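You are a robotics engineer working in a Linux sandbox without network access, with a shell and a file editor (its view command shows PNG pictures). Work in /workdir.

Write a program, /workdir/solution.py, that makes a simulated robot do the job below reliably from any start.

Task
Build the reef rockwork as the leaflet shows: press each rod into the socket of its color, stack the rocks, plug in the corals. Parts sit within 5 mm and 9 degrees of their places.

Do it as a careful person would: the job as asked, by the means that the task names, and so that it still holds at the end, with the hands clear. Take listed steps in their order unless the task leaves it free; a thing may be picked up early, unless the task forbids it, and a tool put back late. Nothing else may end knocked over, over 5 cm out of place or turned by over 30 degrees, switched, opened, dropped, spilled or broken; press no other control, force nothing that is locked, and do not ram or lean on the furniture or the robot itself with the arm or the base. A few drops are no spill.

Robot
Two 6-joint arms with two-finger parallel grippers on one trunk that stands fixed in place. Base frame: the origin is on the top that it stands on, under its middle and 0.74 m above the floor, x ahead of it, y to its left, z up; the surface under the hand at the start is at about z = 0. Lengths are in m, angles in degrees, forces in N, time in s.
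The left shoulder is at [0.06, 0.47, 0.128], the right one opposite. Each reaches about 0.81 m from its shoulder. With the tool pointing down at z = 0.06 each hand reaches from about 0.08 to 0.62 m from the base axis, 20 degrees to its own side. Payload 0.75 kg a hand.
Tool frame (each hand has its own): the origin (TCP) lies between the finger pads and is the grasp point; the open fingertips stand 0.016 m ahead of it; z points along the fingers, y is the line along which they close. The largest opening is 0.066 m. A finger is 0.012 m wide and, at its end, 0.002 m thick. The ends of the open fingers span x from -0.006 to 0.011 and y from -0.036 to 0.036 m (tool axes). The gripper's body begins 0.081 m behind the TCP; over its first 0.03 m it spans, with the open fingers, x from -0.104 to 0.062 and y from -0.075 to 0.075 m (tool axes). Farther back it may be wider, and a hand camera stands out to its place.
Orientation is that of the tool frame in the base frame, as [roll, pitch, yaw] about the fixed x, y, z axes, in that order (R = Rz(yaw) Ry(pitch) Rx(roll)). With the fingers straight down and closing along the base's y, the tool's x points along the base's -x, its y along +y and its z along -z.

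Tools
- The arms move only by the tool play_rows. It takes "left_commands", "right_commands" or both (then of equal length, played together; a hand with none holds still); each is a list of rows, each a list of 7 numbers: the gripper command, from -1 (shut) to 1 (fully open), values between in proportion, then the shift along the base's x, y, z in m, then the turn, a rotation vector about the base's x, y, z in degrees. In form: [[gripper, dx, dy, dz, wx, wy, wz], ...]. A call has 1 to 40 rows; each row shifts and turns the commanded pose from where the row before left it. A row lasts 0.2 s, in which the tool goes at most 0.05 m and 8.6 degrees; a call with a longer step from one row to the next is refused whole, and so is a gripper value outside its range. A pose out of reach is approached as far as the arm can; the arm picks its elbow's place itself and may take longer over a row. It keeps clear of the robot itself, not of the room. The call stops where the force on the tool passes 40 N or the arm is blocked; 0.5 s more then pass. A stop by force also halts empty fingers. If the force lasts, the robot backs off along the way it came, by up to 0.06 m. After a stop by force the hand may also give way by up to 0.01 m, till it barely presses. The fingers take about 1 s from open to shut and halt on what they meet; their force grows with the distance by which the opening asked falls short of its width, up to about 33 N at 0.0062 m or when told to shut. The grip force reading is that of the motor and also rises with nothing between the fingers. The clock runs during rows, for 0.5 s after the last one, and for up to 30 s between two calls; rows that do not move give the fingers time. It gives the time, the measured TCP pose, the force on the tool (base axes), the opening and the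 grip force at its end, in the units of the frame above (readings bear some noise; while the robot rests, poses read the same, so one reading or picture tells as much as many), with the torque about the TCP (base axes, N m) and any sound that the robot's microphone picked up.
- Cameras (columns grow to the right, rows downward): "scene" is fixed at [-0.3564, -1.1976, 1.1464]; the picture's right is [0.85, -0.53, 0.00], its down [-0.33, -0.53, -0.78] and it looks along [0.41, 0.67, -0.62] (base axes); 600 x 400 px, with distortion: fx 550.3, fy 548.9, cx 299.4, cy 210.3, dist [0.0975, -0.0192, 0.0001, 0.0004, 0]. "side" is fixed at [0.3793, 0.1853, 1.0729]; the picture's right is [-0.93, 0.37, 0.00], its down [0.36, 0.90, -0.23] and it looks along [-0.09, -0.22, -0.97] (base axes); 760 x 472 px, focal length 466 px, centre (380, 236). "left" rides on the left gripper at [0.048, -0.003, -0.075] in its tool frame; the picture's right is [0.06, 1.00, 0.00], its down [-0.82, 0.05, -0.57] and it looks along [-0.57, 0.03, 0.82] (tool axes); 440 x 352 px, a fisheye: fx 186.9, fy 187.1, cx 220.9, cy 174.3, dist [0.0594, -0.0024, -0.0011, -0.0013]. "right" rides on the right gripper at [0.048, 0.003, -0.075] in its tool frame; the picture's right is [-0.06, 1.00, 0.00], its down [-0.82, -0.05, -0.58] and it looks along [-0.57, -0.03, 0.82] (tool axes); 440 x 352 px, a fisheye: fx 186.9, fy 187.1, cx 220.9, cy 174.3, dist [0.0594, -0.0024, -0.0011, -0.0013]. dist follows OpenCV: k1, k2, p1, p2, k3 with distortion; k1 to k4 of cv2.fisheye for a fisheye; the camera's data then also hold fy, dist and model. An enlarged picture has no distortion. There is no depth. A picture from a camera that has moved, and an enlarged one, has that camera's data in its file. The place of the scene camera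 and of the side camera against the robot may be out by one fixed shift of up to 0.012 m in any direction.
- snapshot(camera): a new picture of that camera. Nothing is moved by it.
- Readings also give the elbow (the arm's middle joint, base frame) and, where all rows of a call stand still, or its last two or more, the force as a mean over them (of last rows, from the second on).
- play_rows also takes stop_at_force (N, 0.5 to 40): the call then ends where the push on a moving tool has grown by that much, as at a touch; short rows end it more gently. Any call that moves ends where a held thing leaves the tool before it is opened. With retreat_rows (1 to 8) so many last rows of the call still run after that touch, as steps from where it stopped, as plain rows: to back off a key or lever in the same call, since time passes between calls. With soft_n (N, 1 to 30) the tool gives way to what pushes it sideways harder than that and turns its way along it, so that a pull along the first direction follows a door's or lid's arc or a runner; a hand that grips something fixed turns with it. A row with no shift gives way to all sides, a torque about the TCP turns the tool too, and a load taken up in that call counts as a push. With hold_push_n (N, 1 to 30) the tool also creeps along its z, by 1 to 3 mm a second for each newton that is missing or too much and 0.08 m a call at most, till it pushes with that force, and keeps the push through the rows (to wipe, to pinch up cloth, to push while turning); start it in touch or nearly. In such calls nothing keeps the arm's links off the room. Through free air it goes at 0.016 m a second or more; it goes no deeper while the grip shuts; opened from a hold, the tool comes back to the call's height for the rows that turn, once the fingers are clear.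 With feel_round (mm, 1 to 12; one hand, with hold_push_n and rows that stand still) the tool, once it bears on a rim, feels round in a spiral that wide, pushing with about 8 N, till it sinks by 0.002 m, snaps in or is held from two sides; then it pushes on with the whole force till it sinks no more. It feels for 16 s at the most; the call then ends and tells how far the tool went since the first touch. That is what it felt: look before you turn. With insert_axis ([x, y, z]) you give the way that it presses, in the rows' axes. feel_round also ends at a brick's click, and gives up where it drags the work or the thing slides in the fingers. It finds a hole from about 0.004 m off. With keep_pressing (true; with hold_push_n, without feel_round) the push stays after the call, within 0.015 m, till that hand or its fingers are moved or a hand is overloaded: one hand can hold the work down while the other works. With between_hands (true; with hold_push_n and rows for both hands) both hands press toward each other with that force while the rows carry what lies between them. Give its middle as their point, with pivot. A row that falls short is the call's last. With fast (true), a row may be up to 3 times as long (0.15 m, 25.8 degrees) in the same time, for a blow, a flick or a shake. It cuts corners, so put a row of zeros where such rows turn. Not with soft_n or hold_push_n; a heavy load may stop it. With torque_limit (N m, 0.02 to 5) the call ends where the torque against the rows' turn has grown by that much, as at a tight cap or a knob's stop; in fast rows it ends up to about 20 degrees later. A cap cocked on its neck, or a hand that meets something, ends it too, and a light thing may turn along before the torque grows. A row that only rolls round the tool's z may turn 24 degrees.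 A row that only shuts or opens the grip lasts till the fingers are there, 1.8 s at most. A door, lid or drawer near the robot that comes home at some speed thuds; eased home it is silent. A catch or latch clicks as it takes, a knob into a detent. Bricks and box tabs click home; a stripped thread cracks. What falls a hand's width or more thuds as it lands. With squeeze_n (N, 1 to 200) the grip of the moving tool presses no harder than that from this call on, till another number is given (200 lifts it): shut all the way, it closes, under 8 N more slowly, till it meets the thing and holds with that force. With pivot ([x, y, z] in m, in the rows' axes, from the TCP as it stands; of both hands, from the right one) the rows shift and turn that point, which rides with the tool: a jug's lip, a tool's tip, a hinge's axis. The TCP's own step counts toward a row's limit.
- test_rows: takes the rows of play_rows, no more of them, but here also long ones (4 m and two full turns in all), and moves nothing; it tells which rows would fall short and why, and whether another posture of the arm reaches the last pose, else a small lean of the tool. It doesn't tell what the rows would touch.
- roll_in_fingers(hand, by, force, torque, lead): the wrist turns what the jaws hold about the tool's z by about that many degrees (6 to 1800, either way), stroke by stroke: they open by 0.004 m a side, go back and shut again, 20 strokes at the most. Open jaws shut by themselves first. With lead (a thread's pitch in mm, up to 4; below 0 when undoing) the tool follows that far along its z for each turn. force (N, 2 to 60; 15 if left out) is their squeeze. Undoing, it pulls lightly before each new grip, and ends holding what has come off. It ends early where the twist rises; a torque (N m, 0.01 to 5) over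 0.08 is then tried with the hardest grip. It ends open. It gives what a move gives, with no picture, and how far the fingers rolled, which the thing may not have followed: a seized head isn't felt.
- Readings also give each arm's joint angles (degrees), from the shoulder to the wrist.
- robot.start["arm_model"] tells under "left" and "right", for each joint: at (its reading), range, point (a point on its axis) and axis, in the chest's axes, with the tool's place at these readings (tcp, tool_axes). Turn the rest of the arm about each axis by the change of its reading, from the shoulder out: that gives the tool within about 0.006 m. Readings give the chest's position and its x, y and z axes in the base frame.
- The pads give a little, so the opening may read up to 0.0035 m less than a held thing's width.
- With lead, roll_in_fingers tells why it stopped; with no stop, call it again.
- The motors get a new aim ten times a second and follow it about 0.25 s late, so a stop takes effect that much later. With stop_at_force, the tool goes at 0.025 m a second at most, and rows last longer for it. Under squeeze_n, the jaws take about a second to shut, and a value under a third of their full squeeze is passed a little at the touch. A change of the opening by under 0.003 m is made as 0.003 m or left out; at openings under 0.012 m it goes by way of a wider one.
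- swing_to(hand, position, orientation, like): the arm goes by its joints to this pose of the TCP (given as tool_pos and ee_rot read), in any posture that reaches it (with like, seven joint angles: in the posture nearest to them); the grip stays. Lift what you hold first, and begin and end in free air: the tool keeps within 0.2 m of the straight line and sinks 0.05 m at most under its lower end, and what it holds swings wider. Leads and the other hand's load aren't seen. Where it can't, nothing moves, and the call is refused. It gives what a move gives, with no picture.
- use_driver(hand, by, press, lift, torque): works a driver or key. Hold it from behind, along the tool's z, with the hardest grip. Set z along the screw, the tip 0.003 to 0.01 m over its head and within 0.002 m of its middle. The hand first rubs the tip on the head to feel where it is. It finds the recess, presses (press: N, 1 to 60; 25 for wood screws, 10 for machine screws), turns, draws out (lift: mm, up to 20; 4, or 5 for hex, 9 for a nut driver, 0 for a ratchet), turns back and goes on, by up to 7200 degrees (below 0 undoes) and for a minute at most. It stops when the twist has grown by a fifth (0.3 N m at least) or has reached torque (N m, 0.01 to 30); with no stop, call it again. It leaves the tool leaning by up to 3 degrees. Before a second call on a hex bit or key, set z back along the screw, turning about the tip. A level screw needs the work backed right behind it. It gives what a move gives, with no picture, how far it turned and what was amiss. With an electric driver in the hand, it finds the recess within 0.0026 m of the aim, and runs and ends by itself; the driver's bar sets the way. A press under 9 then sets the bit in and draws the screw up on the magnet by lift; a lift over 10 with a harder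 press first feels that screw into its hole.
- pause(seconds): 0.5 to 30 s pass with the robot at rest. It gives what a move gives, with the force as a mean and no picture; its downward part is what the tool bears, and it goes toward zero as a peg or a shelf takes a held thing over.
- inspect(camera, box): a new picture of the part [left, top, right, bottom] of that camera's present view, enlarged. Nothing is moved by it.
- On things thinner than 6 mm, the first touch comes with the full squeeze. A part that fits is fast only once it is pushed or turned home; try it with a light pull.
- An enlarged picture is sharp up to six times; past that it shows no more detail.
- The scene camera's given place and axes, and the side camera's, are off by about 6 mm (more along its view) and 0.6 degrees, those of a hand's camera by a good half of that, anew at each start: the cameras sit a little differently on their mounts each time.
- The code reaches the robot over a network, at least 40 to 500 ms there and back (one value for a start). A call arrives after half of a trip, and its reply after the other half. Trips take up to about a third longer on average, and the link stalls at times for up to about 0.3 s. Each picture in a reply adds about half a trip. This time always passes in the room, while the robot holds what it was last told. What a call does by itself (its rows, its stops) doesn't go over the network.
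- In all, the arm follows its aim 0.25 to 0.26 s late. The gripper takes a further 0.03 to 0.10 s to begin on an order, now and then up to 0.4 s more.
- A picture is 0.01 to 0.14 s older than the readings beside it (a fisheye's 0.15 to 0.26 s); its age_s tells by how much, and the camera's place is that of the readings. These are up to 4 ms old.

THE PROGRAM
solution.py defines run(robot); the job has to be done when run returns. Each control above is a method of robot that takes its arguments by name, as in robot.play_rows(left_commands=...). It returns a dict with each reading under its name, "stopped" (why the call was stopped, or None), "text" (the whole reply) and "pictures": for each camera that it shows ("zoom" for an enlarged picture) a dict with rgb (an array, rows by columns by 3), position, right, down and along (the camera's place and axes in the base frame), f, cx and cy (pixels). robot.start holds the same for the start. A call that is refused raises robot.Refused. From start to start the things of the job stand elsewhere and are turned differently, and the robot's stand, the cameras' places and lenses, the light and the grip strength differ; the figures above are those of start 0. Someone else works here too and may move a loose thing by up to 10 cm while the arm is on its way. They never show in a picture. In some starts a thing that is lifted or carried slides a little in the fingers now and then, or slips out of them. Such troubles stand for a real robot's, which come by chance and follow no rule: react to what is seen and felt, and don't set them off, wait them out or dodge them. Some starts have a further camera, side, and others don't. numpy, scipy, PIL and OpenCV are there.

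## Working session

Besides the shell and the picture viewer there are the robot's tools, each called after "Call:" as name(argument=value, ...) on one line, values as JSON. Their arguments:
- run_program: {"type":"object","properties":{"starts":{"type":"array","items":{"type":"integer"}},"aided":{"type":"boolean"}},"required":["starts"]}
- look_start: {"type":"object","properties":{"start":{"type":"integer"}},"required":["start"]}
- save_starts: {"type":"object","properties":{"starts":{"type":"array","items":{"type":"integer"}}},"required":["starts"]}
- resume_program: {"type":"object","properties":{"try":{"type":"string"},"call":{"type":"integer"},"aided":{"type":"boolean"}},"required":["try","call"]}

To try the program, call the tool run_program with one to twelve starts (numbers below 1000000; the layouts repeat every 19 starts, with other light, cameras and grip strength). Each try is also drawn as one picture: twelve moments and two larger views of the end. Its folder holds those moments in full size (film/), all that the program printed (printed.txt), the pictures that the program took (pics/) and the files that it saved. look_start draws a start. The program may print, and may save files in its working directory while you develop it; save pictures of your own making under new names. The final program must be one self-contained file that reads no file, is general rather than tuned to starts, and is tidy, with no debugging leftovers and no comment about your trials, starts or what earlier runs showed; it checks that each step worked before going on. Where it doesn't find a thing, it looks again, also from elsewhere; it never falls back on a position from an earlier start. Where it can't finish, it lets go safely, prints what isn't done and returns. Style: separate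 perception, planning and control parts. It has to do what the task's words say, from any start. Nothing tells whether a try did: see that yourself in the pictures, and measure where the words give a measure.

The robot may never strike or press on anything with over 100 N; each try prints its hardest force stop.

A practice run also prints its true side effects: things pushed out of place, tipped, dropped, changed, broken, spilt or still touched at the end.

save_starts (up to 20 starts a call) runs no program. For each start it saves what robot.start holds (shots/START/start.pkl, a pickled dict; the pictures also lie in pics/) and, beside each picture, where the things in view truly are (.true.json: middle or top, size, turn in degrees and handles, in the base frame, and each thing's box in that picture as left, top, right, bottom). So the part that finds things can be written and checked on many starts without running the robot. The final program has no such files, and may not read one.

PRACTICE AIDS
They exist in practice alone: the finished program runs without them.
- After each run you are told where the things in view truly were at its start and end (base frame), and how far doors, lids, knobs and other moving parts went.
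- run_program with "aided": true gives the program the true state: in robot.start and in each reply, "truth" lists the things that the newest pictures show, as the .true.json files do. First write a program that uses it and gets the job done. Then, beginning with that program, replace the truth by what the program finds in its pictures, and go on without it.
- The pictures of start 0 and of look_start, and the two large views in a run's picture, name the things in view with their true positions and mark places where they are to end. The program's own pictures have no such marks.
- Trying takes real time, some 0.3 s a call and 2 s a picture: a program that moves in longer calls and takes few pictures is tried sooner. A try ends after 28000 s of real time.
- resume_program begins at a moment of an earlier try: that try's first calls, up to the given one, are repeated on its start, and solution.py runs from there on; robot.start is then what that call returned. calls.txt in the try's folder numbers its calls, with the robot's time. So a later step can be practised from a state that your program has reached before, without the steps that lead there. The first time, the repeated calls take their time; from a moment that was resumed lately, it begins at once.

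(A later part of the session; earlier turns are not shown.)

```bash
cd /workdir && cat dev/src/00_head.py dev/src/10_kit.py dev/src/20_geometry.py dev/src/22_block.py dev/src/25_camera.py | cut -c1-220
```

```text
"""Builds the reef rockwork: rods into their sockets, rocks onto the rods, corals into the rocks."""

import itertools
import time
from dataclasses import dataclass
from functools import cached_property

import cv2
import numpy as np
from scipy.interpolate import CubicSpline
from scipy.ndimage import gaussian_filter1d, uniform_filter1d
from scipy.optimize import least_squares
from scipy.spatial.transform import Rotation
# =============================================================================
# The kit and the gripper (lengths in m)
# =============================================================================

FULL_GAP = 0.066
PLATE_SIZE = (0.31, 0.12, 0.018)
HOLDER_SIZE = (0.17, 0.06, 0.01)
COLLAR_X, COLLAR_TOP = (-0.055, 0.0, 0.055), 0.028
LEAFLET_SIZE = (0.42, 0.193, 0.265)
SOCKET_X = {"orange": -0.095, "yellow": 0.015, "green": 0.105}
SOCKETS = np.array([(x, 0.0, PLATE_SIZE[2]) for x in SOCKET_X.values()])
SOCKET_DEPTH = 0.012
RING_RADIUS = 0.0131
ROD_RADIUS = 0.005
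HOLE_RADIUS = 0.0063
ROCK_BEVEL = 0.0015  # a rock's edges show this much lower than its faces
DISC_RADIUS, DISC_BOTTOM, DISC_TOP = 0.0131, 0.015, 0.0235

# Colours as log(red / green), log(blue / green) and log brightness over that of the table.
TONES = {
    "table": (-0.196, -0.124, 0.0), "wood": (0.11, -0.21, 0.4), "plug": (0.04, -0.03, 0.3),
    "plate": (-0.02, 0.02, -0.2), "white": (0.0, -0.04, 0.6), "beige": (0.12, -0.29, 0.25),
    "purple": (0.27, 0.46, -0.1), "pink": (0.34, 0.13, 0.25), "grey": (-0.04, 0.05, -0.05),
    "orange": (0.68, -0.72, -0.05), "yellow": (0.12, -1.0, 0.0), "green": (-0.66, -0.75, -0.2),
    "teal": (-0.95, -0.03, -0.35)}

# Each rock's outline at six levels: 32 radii round it, in 1/200 of its half size (hexadecimal).
ROCK_LEVELS = (0.0, 0.14, 0.36, 0.62, 0.85, 1.0)
ROCK_OUTLINES = {
    "white rock":
        "97918d88827b77787d7f8083888f9695989995938e8f97979692959d9d9a9797"
        "a8a7a6a4a4a49c989997979ba1a7adb2b1ada6a6a7abb0acaba2abb4adaba5a5"
        "b9c5c5cfcbc5b2b3b2b1b9bbc6c6cbc8bebeb6b3b9bdbbb8b6b2b5c0c5c9bdb3"
        "cbcfcbc2bdb4b3c2c3bdc2c4cacdcbc9c1beb9bbc1cecfc0c4cdc7c3d1d2c9ca"
        "c9c4c0c4b8abacb5bfbdb2b4bcbcbebabcc0bfb6bdc4c5c1c3cac6b6b5b8c8c9"
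        "b9b7b6b4a99aa3a5a1a4a4a6a8a6a3a7adacaba9a9adadadaeb2b6aca2a7afb4",
    "beige rock":
        "919090908584827f817c797f898d909391909394979a9a98928d8e8c888a8c90"
        "aeb1bac1b2a29a9a9a9496a4a9b0b6b4b1aeaeb2b5b5b0afaea3a6b4b3aeacad"
        "b9c3c9cbc8b3a7b3afacb2b6bbc5c5c1bab6b5bbbfbfb9b8b8bbbdc5c7ccc6ba"
        "cccdcdc2bfb1b7c0c1c0bbc1c7cdc4c5c2c0c3cfced0cfc6cad1d0c9c9d2d0cf"
        "cecccdc1aea9acb2bcb9b1b6babcbec2c3c2c2bec4cac9c2c8cbcbbeb7b7c3ca"
        "b7b9b8aea29da19fa0a2a4a5a8a9a9a7b1afb0aeb2b1b1afaeb1b2aba5a4acaf",
    "purple rock":
        "9592949b9d9a97918d8d8d8a8b8b8b8a898e8b8485888b99a6a6a1a0a09f9c98"
        "b6b4b3b7bcbbbdb7b8c0b5aaa59fa9a8a8ababa19fa7a7bcc0bdbfc0c0c6c2b9"
        "c3b8b4bbc3cad9d3d0cac1b5b5b7b9c5c7bfc0c0c0c2b7bbc3bebac0cccfcac9"
        "b7b9c0bbbbbdbebfbfc3bbb7b5b9bec6cdcec2c3cecbc3bfc1c2c3c0b9b6b6b5"
        "b7bac2bebcb3b2b4bcb5aeaaaba9abb8b8b9b5b1b5c1c9c1c0c3c5bfb9b3a8b0"
        "989f9f9f9d9d9f9ba09fa2989a9c979d99949da0a1a7a9adadada8a8a8a29a94",
    "long arch rock":
        "b0b0b3b5af9d87726b7078818893a0abb3b2ab926e503f3c43546b7e8b98a4ad"
        "babac2c8cac1a683788a9eafb7b8bbbbbbb8bab1977a655e637b9aaeb7babdbf"
        "c8c8ccd8e8efca9d8ba7d6eeefdad2ccc8c7ccd8d7bda18d89a7d5ecf0d9d2cc"
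        "c2c9c6d3e7e9cca386a6d6eff2dbc7bebec8c6d2eaeacea587a6d2f2f2dbc7c4"
        "bfbac3cde2d9b18d788eb7f0f3dccec3c1bcc7d0ddd3b48e7a8eb8f1f4dccdc4"
        "bdbec4cdd5bc9069535f91cde7d5c9c1bdbec5cdd8c2916b586394d1e8d4c9c1",
    "pink rock":
        "84828484807e858b8889929b988f91949594959896918f918f9099a29a8c8485"
        "a39e9b999c9ea8b2aaadbbb9aca2a1aaaeafb7bab6b8acaeaeb0bdc2bbaca4a9"
        "b4b9afa6a7acbcc8cfcccdc8bab2b4b5bac9cecac8ccc8c6bcc6cfcec9c5c0bb"
        "c9c4b7aeb0b5c3caced1d1d0c3b1b2b0bdc8c6c1bec5c3c5b9bfc6c7c3c0c7cd"
        "c4bbb6b1b1b4b8bdbdc1bebdada8afb3b1b8bcb5b7b8b4b2afb2bdc1b9bbc8cc"
        "afadaba9aaaba59fa5aca1a89f9e9c9a9aa0a7a7a89fa1aaaaa9acadb0b1b0af",
    "grey rock":
        "8e878688898e97958f8a8783888c8a8b8b8c8881828886828792999c9d9c9993"
        "a7a6a9a8adbabdbebabbb4abafacadb1b3b2b6b1ada7a8a5abb4b7b3b4bab6ad"
        "b2b0aeb3bac5d0cdd1c9b8b0b0b1bac2ccc8c8beb9b5b6b6b8c3c6c0bdc5c0b6"
        "b6bbb0afbbc6ccc8c4b6aaabb4c5c3c0c4bfbec0c1c4c0bbbcbdbbbbb0aab1b2"
        "c2c6b8aeb5bfc2b3a79e9daeb2bfbbbcc7c0babec2c7c7c3c4c0b5bcc3bbb2bc"
        "b3b0a79da5a6a6a1999d939f9e9fa0acb0b4aeacb0b8b9b5b5b3afb0b2a79faf"}
# =============================================================================
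# Geometry: poses are 4x4 matrices, angles are radians
# =============================================================================

UP = np.array([0.0, 0.0, 1.0])
DOWN = np.diag([-1.0, 1.0, -1.0])
rad = np.radians


def turn(vector):
    return Rotation.from_rotvec(vector).as_matrix()


def turn_vector(matrix):
    return Rotation.from_matrix(matrix).as_rotvec()


def about(axis, angle):
    """Rotation(s) about the coordinate axis 0, 1 or 2."""
    return turn(np.multiply.outer(angle, np.eye(3)[axis]))


def pose(position=(0.0, 0.0, 0.0), rotation=np.eye(3)):
    shape = np.broadcast_shapes(np.shape(position)[:-1], np.shape(rotation)[:-2])
    result = np.zeros(shape + (4, 4))
    result[..., :3, :3] = rotation
    result[..., :3, 3] = position
    result[..., 3, 3] = 1.0
    return result


def flat_pose(x, y, yaw, z=0.0):
    return pose((x, y, z), about(2, yaw))


def inverse(frame):
    return np.linalg.inv(frame)


def apply(frame, points):
    """Points (n, 3) of a frame, or of a stack of frames, in the parent frame."""
    points = np.asarray(points, float)
    if points.ndim == 1:
        return frame[..., :3, :3] @ points + frame[..., :3, 3]
    return points @ np.swapaxes(frame[..., :3, :3], -1, -2) + frame[..., None, :3, 3]


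def shifted(frame, shift):
    result = frame.copy()
    result[..., :3, 3] += shift
    return result


def nudged(frame, step, pivot=None):
    """The frame shifted by step[:3] and turned by step[3:] about a point of the parent frame."""
    pivot = frame[:3, 3] if pivot is None else pivot
    rotation = turn(step[3:6])
    return pose(pivot + step[:3] + rotation @ (frame[:3, 3] - pivot), rotation @ frame[:3, :3])


def difference(start, end):
    """The step that nudged() needs to take one frame to the other."""
    return np.r_[end[:3, 3] - start[:3, 3], turn_vector(end[:3, :3] @ start[:3, :3].T)]


def nearest(frames, frame):
    """The one of several frames that is turned most like the given one."""
    return frames[np.argmax(np.einsum("nij,ij->n", frames[:, :3, :3], frame[:3, :3]))]


def norm(vectors):
    return np.linalg.norm(vectors, axis=-1)


def unit(vectors):
    return vectors / (norm(vectors)[..., None] + 1e-12)


def wrap(angle):
    return (angle + np.pi) % (2 * np.pi) - np.pi


def heading_of(vector):
    return np.arctan2(vector[..., 1], vector[..., 0])


def tilt_of(frame):
    return np.arccos(np.clip(frame[..., 2, 2], -1.0, 1.0))


def circle(radius, z=0.0, count=48):
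    angles = np.arange(count) * 2 * np.pi / count
    return np.c_[radius * np.cos(angles), radius * np.sin(angles), np.full(count, z)]


def hand_rotation(heading, pitch=0.0, roll=0.0):
    """Fingers down, the camera looking along the heading; pitch tips the fingers that way too."""
    return about(2, heading) @ about(1, -np.asarray(pitch)) @ about(0, roll) @ DOWN


class Kinematics:
    """Closed-form model of one arm.

    Its joint vector holds the waist's heading, the angles of the upper arm from the vertical
    and of the forearm from the upper arm, the forearm's roll, and the wrist's pitch and roll.
    """

    def __init__(self, model, chest):
        points = np.array(model["point"]) + chest
        self.shoulder = points[1]
        self.upper = norm(points[3] - points[1])
        self.fore = norm(points[5] - points[3])
        self.hand = norm(np.array(model["tcp"]) + chest - points[5])
        arm = points[3] - points[1]
        crank = np.arctan2(norm(arm[:2]), arm[2])
        crank *= np.sign(arm[:2] @ (points[5] - points[1])[:2])
        crank -= rad(model["at"][1])
        limits = rad(np.delete(np.array(model["range"], float), 2, axis=0))
        limits += np.array([0.0, crank, -crank, 0.0, 0.0, 0.0])[:, None]
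        self.stops = limits.T
        self.low, self.high = limits[:, 0] + rad(4), limits[:, 1] - rad(4)
        # Keep away from the stretched elbow and from the wrist's singular posture.
        self.low[2], self.low[4] = rad(16), rad(14)
        self.low[3], self.high[3] = rad(-115), rad(115)

    def links(self, q):
        """Elbow, wrist and tool pose."""
        q = np.asarray(q)
        waist = about(2, q[..., 0])
        forearm = waist @ about(1, q[..., 1] + q[..., 2])
        elbow = self.shoulder + self.upper * (waist @ about(1, q[..., 1]))[..., 2]
        wrist = elbow + self.fore * forearm[..., 2]
        tool = forearm @ about(2, q[..., 3]) @ about(1, q[..., 4]) @ about(2, q[..., 5])
        return elbow, wrist, pose(wrist + self.hand * tool[..., 2], tool)

    def forward(self, q):
        return self.links(q)[2]

    def solve(self, tool):
        """Joints for tool pose(s); a pose out of reach gives a stretched elbow."""
        reach = tool[..., :3, 3] - self.hand * tool[..., :3, 2] - self.shoulder
        waist = heading_of(reach)
        cosine = (norm(reach) ** 2 - self.upper ** 2 - self.fore ** 2) / (2 * self.upper * self.fore)
        elbow = np.arccos(np.clip(cosine, -1.0, 1.0))
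        upper = np.arctan2(norm(reach[..., :2]), reach[..., 2]) - np.arctan2(
            self.fore * np.sin(elbow), self.upper + self.fore * np.cos(elbow))
        rest = np.swapaxes(about(2, waist) @ about(1, upper + elbow), -1, -2) @ tool[..., :3, :3]
        return np.stack([waist, upper, elbow,
                         np.arctan2(rest[..., 1, 2], rest[..., 0, 2]),
                         np.arccos(np.clip(rest[..., 2, 2], -1.0, 1.0)),
                         np.arctan2(rest[..., 2, 1], -rest[..., 2, 0])], axis=-1)

    def slack(self, q):
        """How far the nearest joint is from its limit."""
        return np.minimum(q - self.low, self.high - q).min(axis=-1)

    def jacobian(self, q):
        here = self.forward(q)
        return np.array([difference(here, moved) for moved in self.forward(q + 1e-5 * np.eye(6))]).T / 1e-5
@dataclass
class Block:
    """A box of the given half sizes, grown by a radius."""
    frame: np.ndarray
    half: tuple
    radius: float = 0.0

    def local(self, points):
        return (points - self.frame[:3, 3]) @ self.frame[:3, :3]

    def distance(self, points):
        excess = np.abs(self.local(points)) - self.half
        return norm(np.maximum(excess, 0.0)) + np.minimum(excess.max(axis=-1), 0.0) - self.radius

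    def hides(self, points, eye):
        """Whether the lines of sight to the points pass through the block, taken with sharp corners."""
        start, half = self.local(points), np.add(self.half, self.radius)
        crossings = (np.array([-half, half])[:, None] - start) / (self.local(eye) - start + 1e-12)
        enter, leave = crossings.min(axis=0).max(axis=1), crossings.max(axis=0).min(axis=1)
        return (enter < leave) & (leave > 0) & (enter < 1)

    def corners(self):
        half = np.add(self.half, self.radius)
        return apply(self.frame, box_corners(-half, half))


def capsule(start, end, radius):
    start, end = np.asarray(start, float), np.asarray(end, float)
    rotation = Rotation.align_vectors([end - start], [UP])[0].as_matrix()
    return Block(pose((start + end) / 2, rotation), (0.0, 0.0, norm(end - start) / 2), radius)


def box_corners(low, high):
    return np.array(list(itertools.product(*zip(low, high))))


def lathe(*profile, count=32):
    """Points on a body of revolution, from pairs of radius and height."""
    return np.vstack([circle(radius, z, count) for radius, z in profile])
class Lens:
    """Maps between camera-frame directions and pixels (the first pixel's middle is 0.5, 0.5)."""

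    def __init__(self, picture):
        self.focal = np.array([picture["f"], picture.get("fy", picture["f"])], float)
        self.centre = np.array([picture["cx"], picture["cy"]], float)
        self.size = np.array(picture["rgb"].shape[1::-1])
        self.fisheye = picture.get("model") == "fisheye"
        self.angles = np.linspace(0.0, 1.75, 400)
        if self.fisheye:
            terms = self.angles[:, None] ** np.array([2, 4, 6, 8])
            self.radii = self.angles * (1 + terms @ np.array(picture["dist"][:4]))

    def project(self, points):
        if not self.fisheye:
            return points[..., :2] / np.maximum(points[..., 2:], 1e-3) * self.focal + self.centre
        radius = np.interp(np.arctan2(norm(points[..., :2]), points[..., 2]), self.angles, self.radii)
        return unit(points[..., :2]) * radius[..., None] * self.focal + self.centre

    def rays(self, pixels):
        flat = (np.asarray(pixels, float) - self.centre) / self.focal
        angle = np.interp(norm(flat), self.radii, self.angles) if self.fisheye else np.arctan(norm(flat))
        return np.concatenate([unit(flat) * np.sin(angle)[..., None], np.cos(angle)[..., None]], axis=-1)

    def shows(self, pixels, margin=0.0):
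        return np.all((pixels > margin) & (pixels < self.size - margin), axis=-1)

    def silhouette(self, clouds):
        """Mask of the pixels that convex bodies cover, given as points in the camera's frame."""
        mask = np.zeros(self.size[::-1], np.uint8)
        shares = np.linspace(0.0, 1.0, 7)[:, None, None, None]
        for cloud in clouds:
            if len(cloud) <= 8:  # the lens bends long edges
                cloud = (cloud[:, None] * shares + cloud[None] * (1 - shares)).reshape(-1, 3)
            cloud = cloud[unit(cloud)[:, 2] > 0.05]
            if len(cloud):
                cv2.fillConvexPoly(mask, cv2.convexHull(np.clip(self.project(cloud), -2e4, 2e4).astype(np.int32)), 1)
        return mask


def camera_of(picture):
    """The camera's pose as the robot reports it."""
    left, _, right = np.linalg.svd(np.c_[picture["right"], picture["down"], picture["along"]])
    return pose(picture["position"], left @ right)


def tool_of(reply, side):
    """The tool's pose as the robot reports it."""
    return pose(reply[side + "_tool_pos"],
                Rotation.from_euler("xyz", reply[side + "_ee_rot"], degrees=True).as_matrix())


class ArmModel(Kinematics):
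    """An arm's kinematics with its hand camera and the corrections found by calibration."""

    def __init__(self, start, side):
        super().__init__(start["arm_model"][side], np.array(start["chest position"]))
        self.side = side
        self.outward = np.sign(self.shoulder[1])
        self.lens = Lens(start["pictures"][side])
        self.given_mount = inverse(tool_of(start, side)) @ camera_of(start["pictures"][side])
        self.errors = np.zeros(12)  # six joint offsets, then the camera's shift and turn
        self.cast = np.zeros(3, np.float32)  # undoes the camera's colour cast

    @property
    def offsets(self):
        return self.errors[:6]

    def slack(self, q):
        return super().slack(q - self.offsets)

    def mount(self, errors=None):
        return nudged(self.given_mount, (self.errors if errors is None else errors)[6:])

    def camera(self, motors, errors=None):
        """True camera pose(s) for the motors' readings."""
        errors = self.errors if errors is None else errors
        return self.forward(motors + errors[:6]) @ self.mount(errors)

    def clear_pixels(self, lens, gap, load=None):
        """Mask of the pixels that show the room rather than the gripper, its load or the lens's rim."""
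        bodies = gripper_corners(gap) + ([] if load is None else [load])
        mask = 1 - lens.silhouette([apply(inverse(self.mount()), body) for body in bodies])
        if lens.fisheye:
            rows, columns = np.indices(mask.shape)
            mask[(np.hypot(columns - lens.centre[0], rows - lens.centre[1]) > 208) | (rows > 315)] = 0
        return mask


def finger_spheres(gap):
    """Spheres (x, y, z, radius) in the tool frame that fill both wedge-shaped fingers."""
    spheres = []
    for z in (0.0135, 0.007, -0.001, -0.011, -0.023, -0.038, -0.056):
        back = (0.016 - z) / 0.085
        radius = np.clip(0.001 + 0.015 * back, 0.002, 0.011)
        for x in np.linspace(-0.003 - 0.033 * back + radius, 0.008 + 0.018 * back - radius, 3):
            spheres += [(x, side * (gap / 2 + 0.003 * back + radius), z, radius) for side in (-1, 1)]
    return np.array(spheres)


def gripper_corners(gap):
    """Corners of convex pieces, in the tool frame, that cover the fingers with a small margin."""
    pieces = []
    for side, span in itertools.product((-1, 1), ((0.018, -0.01), (-0.01, -0.035), (-0.035, -0.066))):
        corners = []
        for z in span:
            back = (0.016 - z) / 0.085
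            corners += [(x, side * (gap / 2 + y), z) for x in (-0.008 - 0.032 * back, 0.0125 + 0.017 * back)
                        for y in (-0.002, 0.005 + 0.034 * back)]
        pieces.append(np.array(corners))
    for side in (-1, 1):  # the sliders that carry them
        pieces.append(np.array(list(itertools.product(
            (-0.045, 0.018), (side * (gap / 2 + 0.012), side * (gap / 2 + 0.06)), (-0.045, -0.072)))))
    return pieces


def box_spheres(low, high, radius=0.009):
    """Spheres that cover the surface of a box."""
    low, high = np.add(low, radius / 2), np.subtract(high, radius / 2)
    axes = [np.linspace(a, b, int((b - a) / 0.028) + 2) for a, b in zip(low, high)]
    grid = np.array(list(itertools.product(*axes)))
    shell = grid[(np.isclose(grid, low) | np.isclose(grid, high)).any(axis=1)]
    return np.c_[shell, np.full(len(shell), radius)]


PALM_SPHERES = np.vstack([
    box_spheres((-0.034, -0.076, -0.112), (0.026, 0.076, -0.069)),    # the fingers' rail
    box_spheres((0.036, -0.010, -0.099), (0.062, 0.010, -0.077)),     # the fisheye camera
    box_spheres((-0.125, -0.028, -0.140), (-0.068, 0.028, -0.085)),   # the camera housing opposite
    [(0.0, 0.0, z, 0.042) for z in (-0.13, -0.16, -0.2)]])            # the wrist
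```

```bash
cd /workdir && cat dev/src/28_parts.py dev/src/30_view.py
```

```text
# =============================================================================
# The things of the job. A thing's frame lies in the middle of its underside.
# =============================================================================

class Thing:
    """Something that stands on the table; its frame is None until it has been found."""
    placed = False

    def __init__(self, name, colour, size):
        self.name, self.colour, self.size = name, colour, np.array(size)
        self.frame = None
        self.cloud = box_corners(self.size * (-0.5, -0.5, 0.0), self.size * (0.5, 0.5, 1.0))
        self.shape = [Block(pose(UP * self.height / 2), self.size / 2)]

    @property
    def height(self):
        return self.size[2]

    @property
    def middle(self):
        return apply(self.frame, UP * self.height / 2)

    def patches(self):
        """The convex pieces by whose colours it is recognised."""
        return [(self.cloud, self.colour)]

    def contours(self, frame, eye):
        return [Contour(*hull_contour(apply(frame, self.cloud), eye, 0.004), coloured(self.colour), 0.0005)]

    def blocks(self, frame=None):
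        frame = self.frame if frame is None else frame
        return [Block(frame @ block.frame, block.half, block.radius) for block in self.shape]

    def lookalikes(self, frame):
        """Frames in which it would look much the same."""
        return []

    def postures(self):
        """The frames in which it can lie at the origin of a level top."""
        return self.turned(np.eye(3), np.pi)

    def turned(self, rotation, span=2 * np.pi):
        cloud = self.cloud @ rotation.T
        middle = np.r_[(rotation @ UP)[:2] * self.height / 2, cloud[:, 2].min()]
        step = min(rad(15), 0.012 / norm((cloud - middle)[:, :2]).max())
        return [flat_pose(0.0, 0.0, yaw) @ pose(-middle, rotation) for yaw in np.arange(0.0, span, step)]


class Plate(Thing):
    """The base plate; it is recognised together with the parts that have been put on it."""

    def __init__(self, parts):
        super().__init__("plate", "plate", PLATE_SIZE)
        self.parts = parts

    def built(self, frame):
        return [(part, frame @ inverse(self.frame) @ part.frame) for part in self.parts if part.placed]

    def patches(self):
        rings = [(socket + lathe((RING_RADIUS, -0.001), (RING_RADIUS, 0.001)), colour) for socket, colour in zip(SOCKETS, SOCKET_X)]
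        rocks = [(apply(frame, part.cloud), part.colour) for part, frame in self.built(pose()) if isinstance(part, Rock)]
        return super().patches() + rings + rocks

    def contours(self, frame, eye):
        built = self.built(frame)
        own = super().contours(frame, eye) + [ring_contour(frame, socket, colour, eye) for socket, colour in zip(SOCKETS, SOCKET_X)]
        contours = []
        for thing, found in [(self, own)] + [(part, part.contours(place, eye)) for part, place in built]:
            hiding = [block for part, place in built if part is not thing for block in part.blocks(place)]
            hiding += self.blocks(shifted(frame, -0.001 * UP)) if thing is not self else []
            contours += [contour.past(hiding, eye) for contour in found]
        return contours

    def postures(self):
        if self.frame is None:
            return self.turned(np.eye(3))
        return [flat_pose(0.0, 0.0, heading_of(self.frame[:3, 0]) + rad(turned)) for turned in range(-40, 41, 4)]


class Holder(Thing):
    """A wooden slab with three collars."""

    def __init__(self):
        super().__init__("holder", "wood", HOLDER_SIZE)
        self.shape += [Block(pose((x, 0.0, COLLAR_TOP / 2)), (0.003, 0.003, COLLAR_TOP / 2 - 0.009), 0.009) for x in COLLAR_X]


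class Leaflet(Thing):
    """A card folded like a tent, with its ridge along x."""

    def __init__(self):
        super().__init__("leaflet", "white", LEAFLET_SIZE)
        self.footprint = self.cloud * (1.0, 1.0, 0.02)
        self.cloud[self.cloud[:, 2] > 0, 1] *= 0.02
        width, depth, height = self.size
        self.shape = [Block(pose((0.0, side * depth / 4, height / 2), about(0, side * np.arctan2(depth / 2, height))),
                            (width / 2, 0.002, np.hypot(depth / 2, height) / 2), 0.005) for side in (-1, 1)]

    def patches(self):
        return [(self.footprint, self.colour)]


class Part(Thing):
    """A part of the rockwork; `seat` is its place in the plate's frame."""
    supports = ()  # the things that it goes into or onto
    depth = 0.0    # how far it slides into or onto them
    lead_in = 0.005  # over this much of that way it may still sit on a rim
    seating_force = 30.0
    opening, grip = FULL_GAP, (0.0, FULL_GAP)  # the fingers' gap to come near it, and when they hold it

    def __init__(self, name, colour, size, sockets, level):
        super().__init__(name, colour, size)
        self.sockets = sockets
        self.seat = pose((np.mean([SOCKET_X[socket] for socket in sockets]), 0.0, level))

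    def equivalents(self, frame):
        """Frames in which the part looks and serves the same."""
        return frame[None]

    def steady_postures(self):
        """The postures in which it is best put down."""
        return pose()[None]


class RoundPart(Part):
    """A part whose turn about its own axis does not matter."""

    def equivalents(self, frame):
        if tilt_of(frame) < rad(15):
            return frame @ pose(rotation=about(2, rad(np.arange(0, 360, 15))))
        level = unit(np.cross(UP, frame[:3, 2]))
        frame = pose(frame[:3, 3], np.c_[np.cross(level, frame[:3, 2]), level, frame[:3, 2]])
        return frame @ pose(rotation=about(2, np.array([0.0, np.pi])))


class Rod(RoundPart):
    opening, grip = 0.036, (0.004, 0.014)

    def __init__(self, colour, length):
        super().__init__(colour + " rod", colour, (2 * ROD_RADIUS, 2 * ROD_RADIUS, length), [colour],
                         PLATE_SIZE[2] - SOCKET_DEPTH)
        self.cloud = lathe((ROD_RADIUS - 0.0015, 0.0), (ROD_RADIUS, 0.002),
                           (ROD_RADIUS, length - 0.002), (ROD_RADIUS - 0.0015, length))
        self.spheres = np.array([(0.0, 0.0, z, ROD_RADIUS) for z in np.linspace(ROD_RADIUS, length, 10)])
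        self.shape = [Block(pose(UP * length / 2), (0.0, 0.0, length / 2 - 0.003), ROD_RADIUS)]

    def contours(self, frame, eye):
        return [Contour(*hull_contour(apply(frame, self.cloud), eye, 0.0015), coloured(self.colour), 0.00025)]

    def postures(self):
        return [pose(), *self.steady_postures()]

    def steady_postures(self):
        return np.array(self.turned(about(1, np.pi / 2), np.pi))

    def equivalents(self, frame):
        frames = super().equivalents(frame)
        if tilt_of(frame) < rad(15):
            return frames
        return np.vstack([frames, frames @ pose(UP * self.height, about(0, np.pi))])


class Coral(RoundPart):
    """A stem, a disc and a crown, whose outline is given as pairs of radius and height."""
    opening, grip, lead_in = 0.046, (0.017, 0.03), 0.0017

    def __init__(self, name, colour, crown, socket, rock_top):
        super().__init__(name, colour, (2 * DISC_RADIUS, 2 * DISC_RADIUS, crown[-1][1]), [socket], rock_top - DISC_BOTTOM)
        self.stem = lathe((ROD_RADIUS - 0.0015, 0.0), (ROD_RADIUS, 0.003), (ROD_RADIUS, DISC_BOTTOM))
        self.disc = lathe((DISC_RADIUS - 0.001, DISC_BOTTOM), (DISC_RADIUS, DISC_BOTTOM + 0.001),
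                          (DISC_RADIUS, DISC_TOP - 0.001), (DISC_RADIUS - 0.001, DISC_TOP))
        self.crown = lathe(*crown, count=16)
        self.cloud = np.vstack([self.stem, self.disc, self.crown])
        self.spheres = np.array([(0.0, 0.0, 0.005, 0.005), (0.0, 0.0, 0.022, 0.013), (0.0, 0.0, self.height - 0.012, 0.013)])
        middle = (DISC_BOTTOM + self.height) / 2
        self.shape = [Block(pose(UP * DISC_BOTTOM / 2), (0.0, 0.0, DISC_BOTTOM / 2 - 0.004), ROD_RADIUS),
                      Block(pose(UP * middle), (0.005, 0.005, middle - DISC_BOTTOM - 0.008), 0.008)]

    def patches(self):
        return [(self.crown, self.colour), (self.disc, "plug")]

    def contours(self, frame, eye):
        pieces = [apply(frame, piece) for piece in (self.stem, self.disc, self.crown)]
        looks = ((coloured("plug"), 0.00025, 0.001), (coloured("plug", self.colour), 0.00025, 0.001),
                 (coloured(self.colour), 0.002, 0.004))
        contours = []
        for piece, (inside, spread, spacing) in zip(pieces, looks):
            points, normals = hull_contour(piece, eye, spacing)
            free = ~np.any([covered(points + 0.0007 * normals, other, eye) for other in pieces if other is not piece], axis=0)
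            contours.append(Contour(points[free], normals[free], inside, spread))
        return contours

    def postures(self):
        return [pose()] + self.turned(about(1, rad(95))) + self.turned(about(1, rad(55)))


class Rock(Part):
    opening, grip, seating_force = FULL_GAP, (0.018, 0.063), 5.0

    def __init__(self, name, colour, size, sockets, level):
        super().__init__(name, colour, size, sockets, level)
        self.holes = np.array([(SOCKET_X[socket] - self.seat[0, 3], 0.0, self.height) for socket in sockets])
        table = np.frombuffer(bytes.fromhex(ROCK_OUTLINES[name]), np.uint8).reshape(len(ROCK_LEVELS), -1) / 200
        rings = CubicSpline(np.linspace(0, 1, table.shape[1] + 1), np.c_[table, table[:, 0]], axis=1,
                            bc_type="periodic")(np.arange(256) / 256)
        levels = np.linspace(0.0, 1.0, 21)
        radii = np.array([np.interp(levels, ROCK_LEVELS, column) for column in rings.T]).T
        surface = (radii[..., None] * circle(0.5, count=256) + levels[:, None, None] * UP) * self.size
        self.surface, self.cloud = surface.reshape(-1, 3), surface[::4, ::8].reshape(-1, 3)
        radius = min(self.size[1:]) / 2
        self.spheres = np.array([(x, y, self.height / 2, radius)
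                                 for x in np.linspace(-1, 1, 7) * (self.size[0] / 2 - radius)
                                 for y in np.array([-1, 1]) * (self.size[1] / 2 - radius)])
        self.shape = [Block(pose(UP * self.height / 2), self.size / 2 - 0.014, 0.014)]

    def contours(self, frame, eye):
        frame = frame @ pose(-ROCK_BEVEL * UP)
        surface = apply(frame, self.surface)
        contours = [Contour(*loop_contour(surface[outermost(surface, eye, 110)], eye), coloured(self.colour), 0.0004)]
        facing = unit(eye - frame[:3, 3]) @ frame[:3, 2]
        for hole in self.holes if abs(facing) > 0.6 else ():
            contours.append(Contour(*rim_contour(frame, hole * (1, 1, facing > 0), HOLE_RADIUS, eye), dark, 0.0004, 0.004))
        return contours

    def lookalikes(self, frame):
        middle = UP * self.height / 2
        return [frame @ pose(middle, about(axis, np.pi)) @ pose(-middle) for axis in range(3)]

    def postures(self):
        return [frame for roll in (0, 90, 180, 270) for frame in self.turned(about(0, rad(roll)))]

    def steady_postures(self):
        return np.array(self.turned(np.eye(3)))


def leaflet_parts():
    """The parts in the leaflet's order, each with the height at which it comes to sit."""
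    top = dict.fromkeys(SOCKET_X, PLATE_SIZE[2])
    parts = [Rod("orange", 0.1), Rod("yellow", 0.068), Rod("green", 0.082)]
    for name, colour, size, sockets in (
            ("white rock", "white", (0.089, 0.058, 0.042), ["orange"]),
            ("beige rock", "beige", (0.076, 0.056, 0.042), ["yellow"]),
            ("purple rock", "purple", (0.075, 0.053, 0.05), ["green"]),
            ("long arch rock", "white", (0.168, 0.05, 0.03), ["orange", "yellow"]),
            ("pink rock", "pink", (0.067, 0.048, 0.032), ["orange"]),
            ("grey rock", "grey", (0.06, 0.049, 0.036), ["green"])):
        parts.append(Rock(name, colour, size, sockets, top[sockets[0]]))
        top.update({socket: top[socket] + size[2] for socket in sockets})
    for name, colour, crown, socket in (
            ("teal staghorn coral", "teal", ((0.005, DISC_TOP), (0.011, 0.042), (0.004, 0.055)), "orange"),
            ("orange polyp coral", "orange", ((0.0105, DISC_TOP), (0.0125, 0.033), (0.008, 0.038)), "yellow"),
            ("green brain coral", "green",
             ((0.0128, DISC_TOP), (0.013, 0.028), (0.0112, 0.035), (0.007, 0.0408), (0.002, 0.043)), "green")):
        parts.append(Coral(name, colour, crown, socket, top[socket]))
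    return parts


class Scene:
    """What is known about where everything is."""

    def __init__(self):
        self.parts = leaflet_parts()
        self.plate, self.holders, self.leaflet = Plate(self.parts), [Holder(), Holder()], Leaflet()
        rods, rocks = {}, {}
        for part in self.parts:
            if isinstance(part, Rod):
                part.supports, part.depth, rods[part.colour] = [self.plate], SOCKET_DEPTH, part
            elif isinstance(part, Rock):
                part.supports = [rods[socket] for socket in part.sockets]
                part.depth = max(rod.seat[2, 3] + rod.height for rod in part.supports) - part.seat[2, 3]
                rocks.update(dict.fromkeys(part.sockets, part))
            else:
                part.supports, part.depth = [rocks[part.sockets[0]]], DISC_BOTTOM

    @property
    def things(self):
        """Everything, the larger things before the smaller ones of like colours."""
        return [self.plate, self.leaflet, *self.holders, *sorted(self.parts, key=lambda part: -part.size.max())]

    def known(self, without=()):
        return [thing for thing in self.things if thing.frame is not None and thing not in without]

    def blocks(self, without=()):
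        return [block for thing in self.known(without) for block in thing.blocks()]

    def hiding(self, thing):
        """The blocks that may hide a thing."""
        return self.blocks([thing, *(part for part in self.parts if part.placed and thing is self.plate)])

    def ground(self, points):
        """The height of what a part would stand on at these points."""
        heights = np.zeros(points.shape[:-1])
        for thing in [self.plate, *self.holders]:
            if thing.frame is not None:
                inside = np.all(np.abs(apply(inverse(thing.frame), points)[..., :2]) < thing.size[:2] / 2, axis=-1)
                heights[inside] = thing.height
        return heights

    def resting(self, thing):
        """A thing's frame, set level on its ground if it stands about upright."""
        x, y, z = thing.frame[:3, 3]
        ground = self.ground(thing.frame[None, :3, 3])[0] if isinstance(thing, Part) else 0.0
        if isinstance(thing, Part) and (thing.placed or tilt_of(thing.frame) > rad(8) or abs(z - ground) > 0.008):
            return thing.frame
        return flat_pose(x, y, heading_of(thing.frame[:3, 0]), ground)

    def entries(self, part):
        """The mouths of the holes, or the tops of the rods, at which a part goes in or on."""
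        if isinstance(part, Rock):
            return np.array([apply(rod.frame, UP * rod.height) for rod in part.supports])
        support, nominal = part.supports[0], part.seat[:3, 3] + UP * part.depth
        return apply(support.frame, [nominal - (support.seat[:3, 3] if support is not self.plate else 0.0)])

    def goal(self, part):
        """Where a part is to end, going by where its supports are."""
        return flat_pose(*self.entries(part).mean(axis=0)[:2], heading_of(self.plate.frame[:3, 0]), part.seat[2, 3])

    def ready(self, thing):
        """Whether it is a part whose supports are in place."""
        return isinstance(thing, Part) and all(support is self.plate or support.placed for support in thing.supports)

    def top(self):
        """The height of what has been built."""
        return max([self.plate.height] + [part.frame[2, 3] + part.height for part in self.parts if part.placed])

    def offset(self, part):
        """How far a part is from its goal: sideways, upward, and by what angle."""
        goal = self.goal(part)
        frame = nearest(part.equivalents(part.frame), goal)
        step = difference(goal, frame)
        return norm(step[:2]), step[2], tilt_of(frame) if isinstance(part, RoundPart) else norm(step[3:])

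    def engaged(self, part):
        """Whether a part has entered its hole or been threaded on its rods."""
        sideways, upward, _ = self.offset(part)
        return sideways < 0.006 and -0.006 < upward < part.depth - 0.003 and tilt_of(part.frame) < rad(15)

    def seated(self, part):
        sideways, upward, angle = self.offset(part)
        return sideways < 0.0045 and -0.004 < upward < (0.003 if isinstance(part, Rock) else 0.002) and angle < rad(5)

    def move(self, thing, frame):
        """Takes a new pose of a thing; the plate carries what has been built."""
        for part in self.parts:
            if thing is self.plate and part.placed:
                part.frame = frame @ inverse(thing.frame) @ part.frame
        thing.frame = frame
# =============================================================================
# Perception: pictures and colours
# =============================================================================

def tones_of(rgb):
    logs = np.log(np.asarray(rgb, np.float32) + 3.0)
    return np.stack([logs[..., 0] - logs[..., 1], logs[..., 2] - logs[..., 1], logs.mean(axis=-1)], axis=-1)


def tone_distance(tones, colour):
    """Squared distance from a colour, in its own spreads; shade and gloss change its saturation."""
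    hue, brightness = np.float32(TONES[colour][:2]), TONES[colour][2]
    strength = np.clip(tones[..., :2] @ hue / (hue @ hue), 0.6, 1.7)
    spread = 0.04 + 0.1 * norm(hue) * strength
    return ((((tones[..., :2] - strength[..., None] * hue) ** 2).sum(axis=-1)) / spread ** 2
            + ((tones[..., 2] - brightness) / 0.5) ** 2)


def likeness(tones, *colours):
    """From 0 to 1: how much more the tones look like one of the colours than like anything else."""
    own = sum(np.exp(-0.5 * tone_distance(tones, colour)) for colour in colours)
    rival = 0.0 if "table" in colours else np.exp(-0.5 * tone_distance(tones, "table"))
    return own / (own + rival + 0.01)


class View:
    """A hand camera's picture together with the arm's posture."""

    screens, load = (), None

    def __init__(self, picture, model, gap, screens=(), load=None):
        """The screens are blocks that were in the way; the load is a cloud of points in the tool frame."""
        self.rgb, self.lens, self.model = picture["rgb"], Lens(picture), model
        self.gap, self.screens, self.load = gap, screens, load
        self.motors = model.solve(camera_of(picture) @ inverse(model.given_mount))

    @property
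    def camera(self):
        return self.model.camera(self.motors)

    @property
    def eye(self):
        return self.camera[:3, 3]

    @property
    def tool(self):
        return self.model.forward(self.motors + self.model.offsets)

    @cached_property
    def tones(self):
        return tones_of(cv2.GaussianBlur(self.rgb, (0, 0), 0.6)) + self.model.cast

    @cached_property
    def clear(self):
        return self.model.clear_pixels(self.lens, self.gap, self.load)

    def silhouette(self, clouds):
        return self.lens.silhouette([apply(inverse(self.camera), cloud) for cloud in clouds])

    def project(self, points):
        return self.lens.project(apply(inverse(self.camera), points))

    def grain(self, point):
        """The size of a pixel at a point."""
        return norm(point - self.eye) / self.lens.focal[0]

    def rays(self, pixels):
        return self.lens.rays(pixels) @ self.camera[:3, :3].T

    def on_level(self, pixels, height):
        """Where the pixels' rays meet a horizontal plane."""
        rays = self.rays(pixels)
        return self.eye + rays * ((height - self.eye[2]) / np.minimum(rays[..., 2:], -1e-3))

    def sample(self, image, pixels):
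        """Values of an image of this view at an (n, m, 2) array of pixels; zero outside it."""
        pixels = np.clip(pixels - 0.5, -9, 9999).astype(np.float32)
        return cv2.remap(np.asarray(image, np.float32), pixels, None, cv2.INTER_LINEAR)

    def shows(self, pixels):
        return self.sample(self.clear, pixels) > 0.99


def colour_cast(views):
    """What brings the table's tone in one camera's pictures to its reference."""
    spots = np.stack(np.meshgrid(np.arange(0.1, 0.45, 0.01), np.arange(-0.55, 0.55, 0.01), [0.0]), -1)[:, :, 0]
    tones = []
    for view in views:
        pixels = view.project(spots)
        steep = norm(spots[..., :2] - view.eye[:2]) < 0.8 * view.eye[2]
        tones.append(tones_of(view.sample(view.rgb, pixels))[view.shows(pixels) & steep])
    tones = np.vstack(tones)
    greener = tones[:, :2].sum(axis=1) < np.percentile(tones[:, :2].sum(axis=1), 75)
    return np.float32(TONES["table"] - np.median(tones[greener], axis=0))
```

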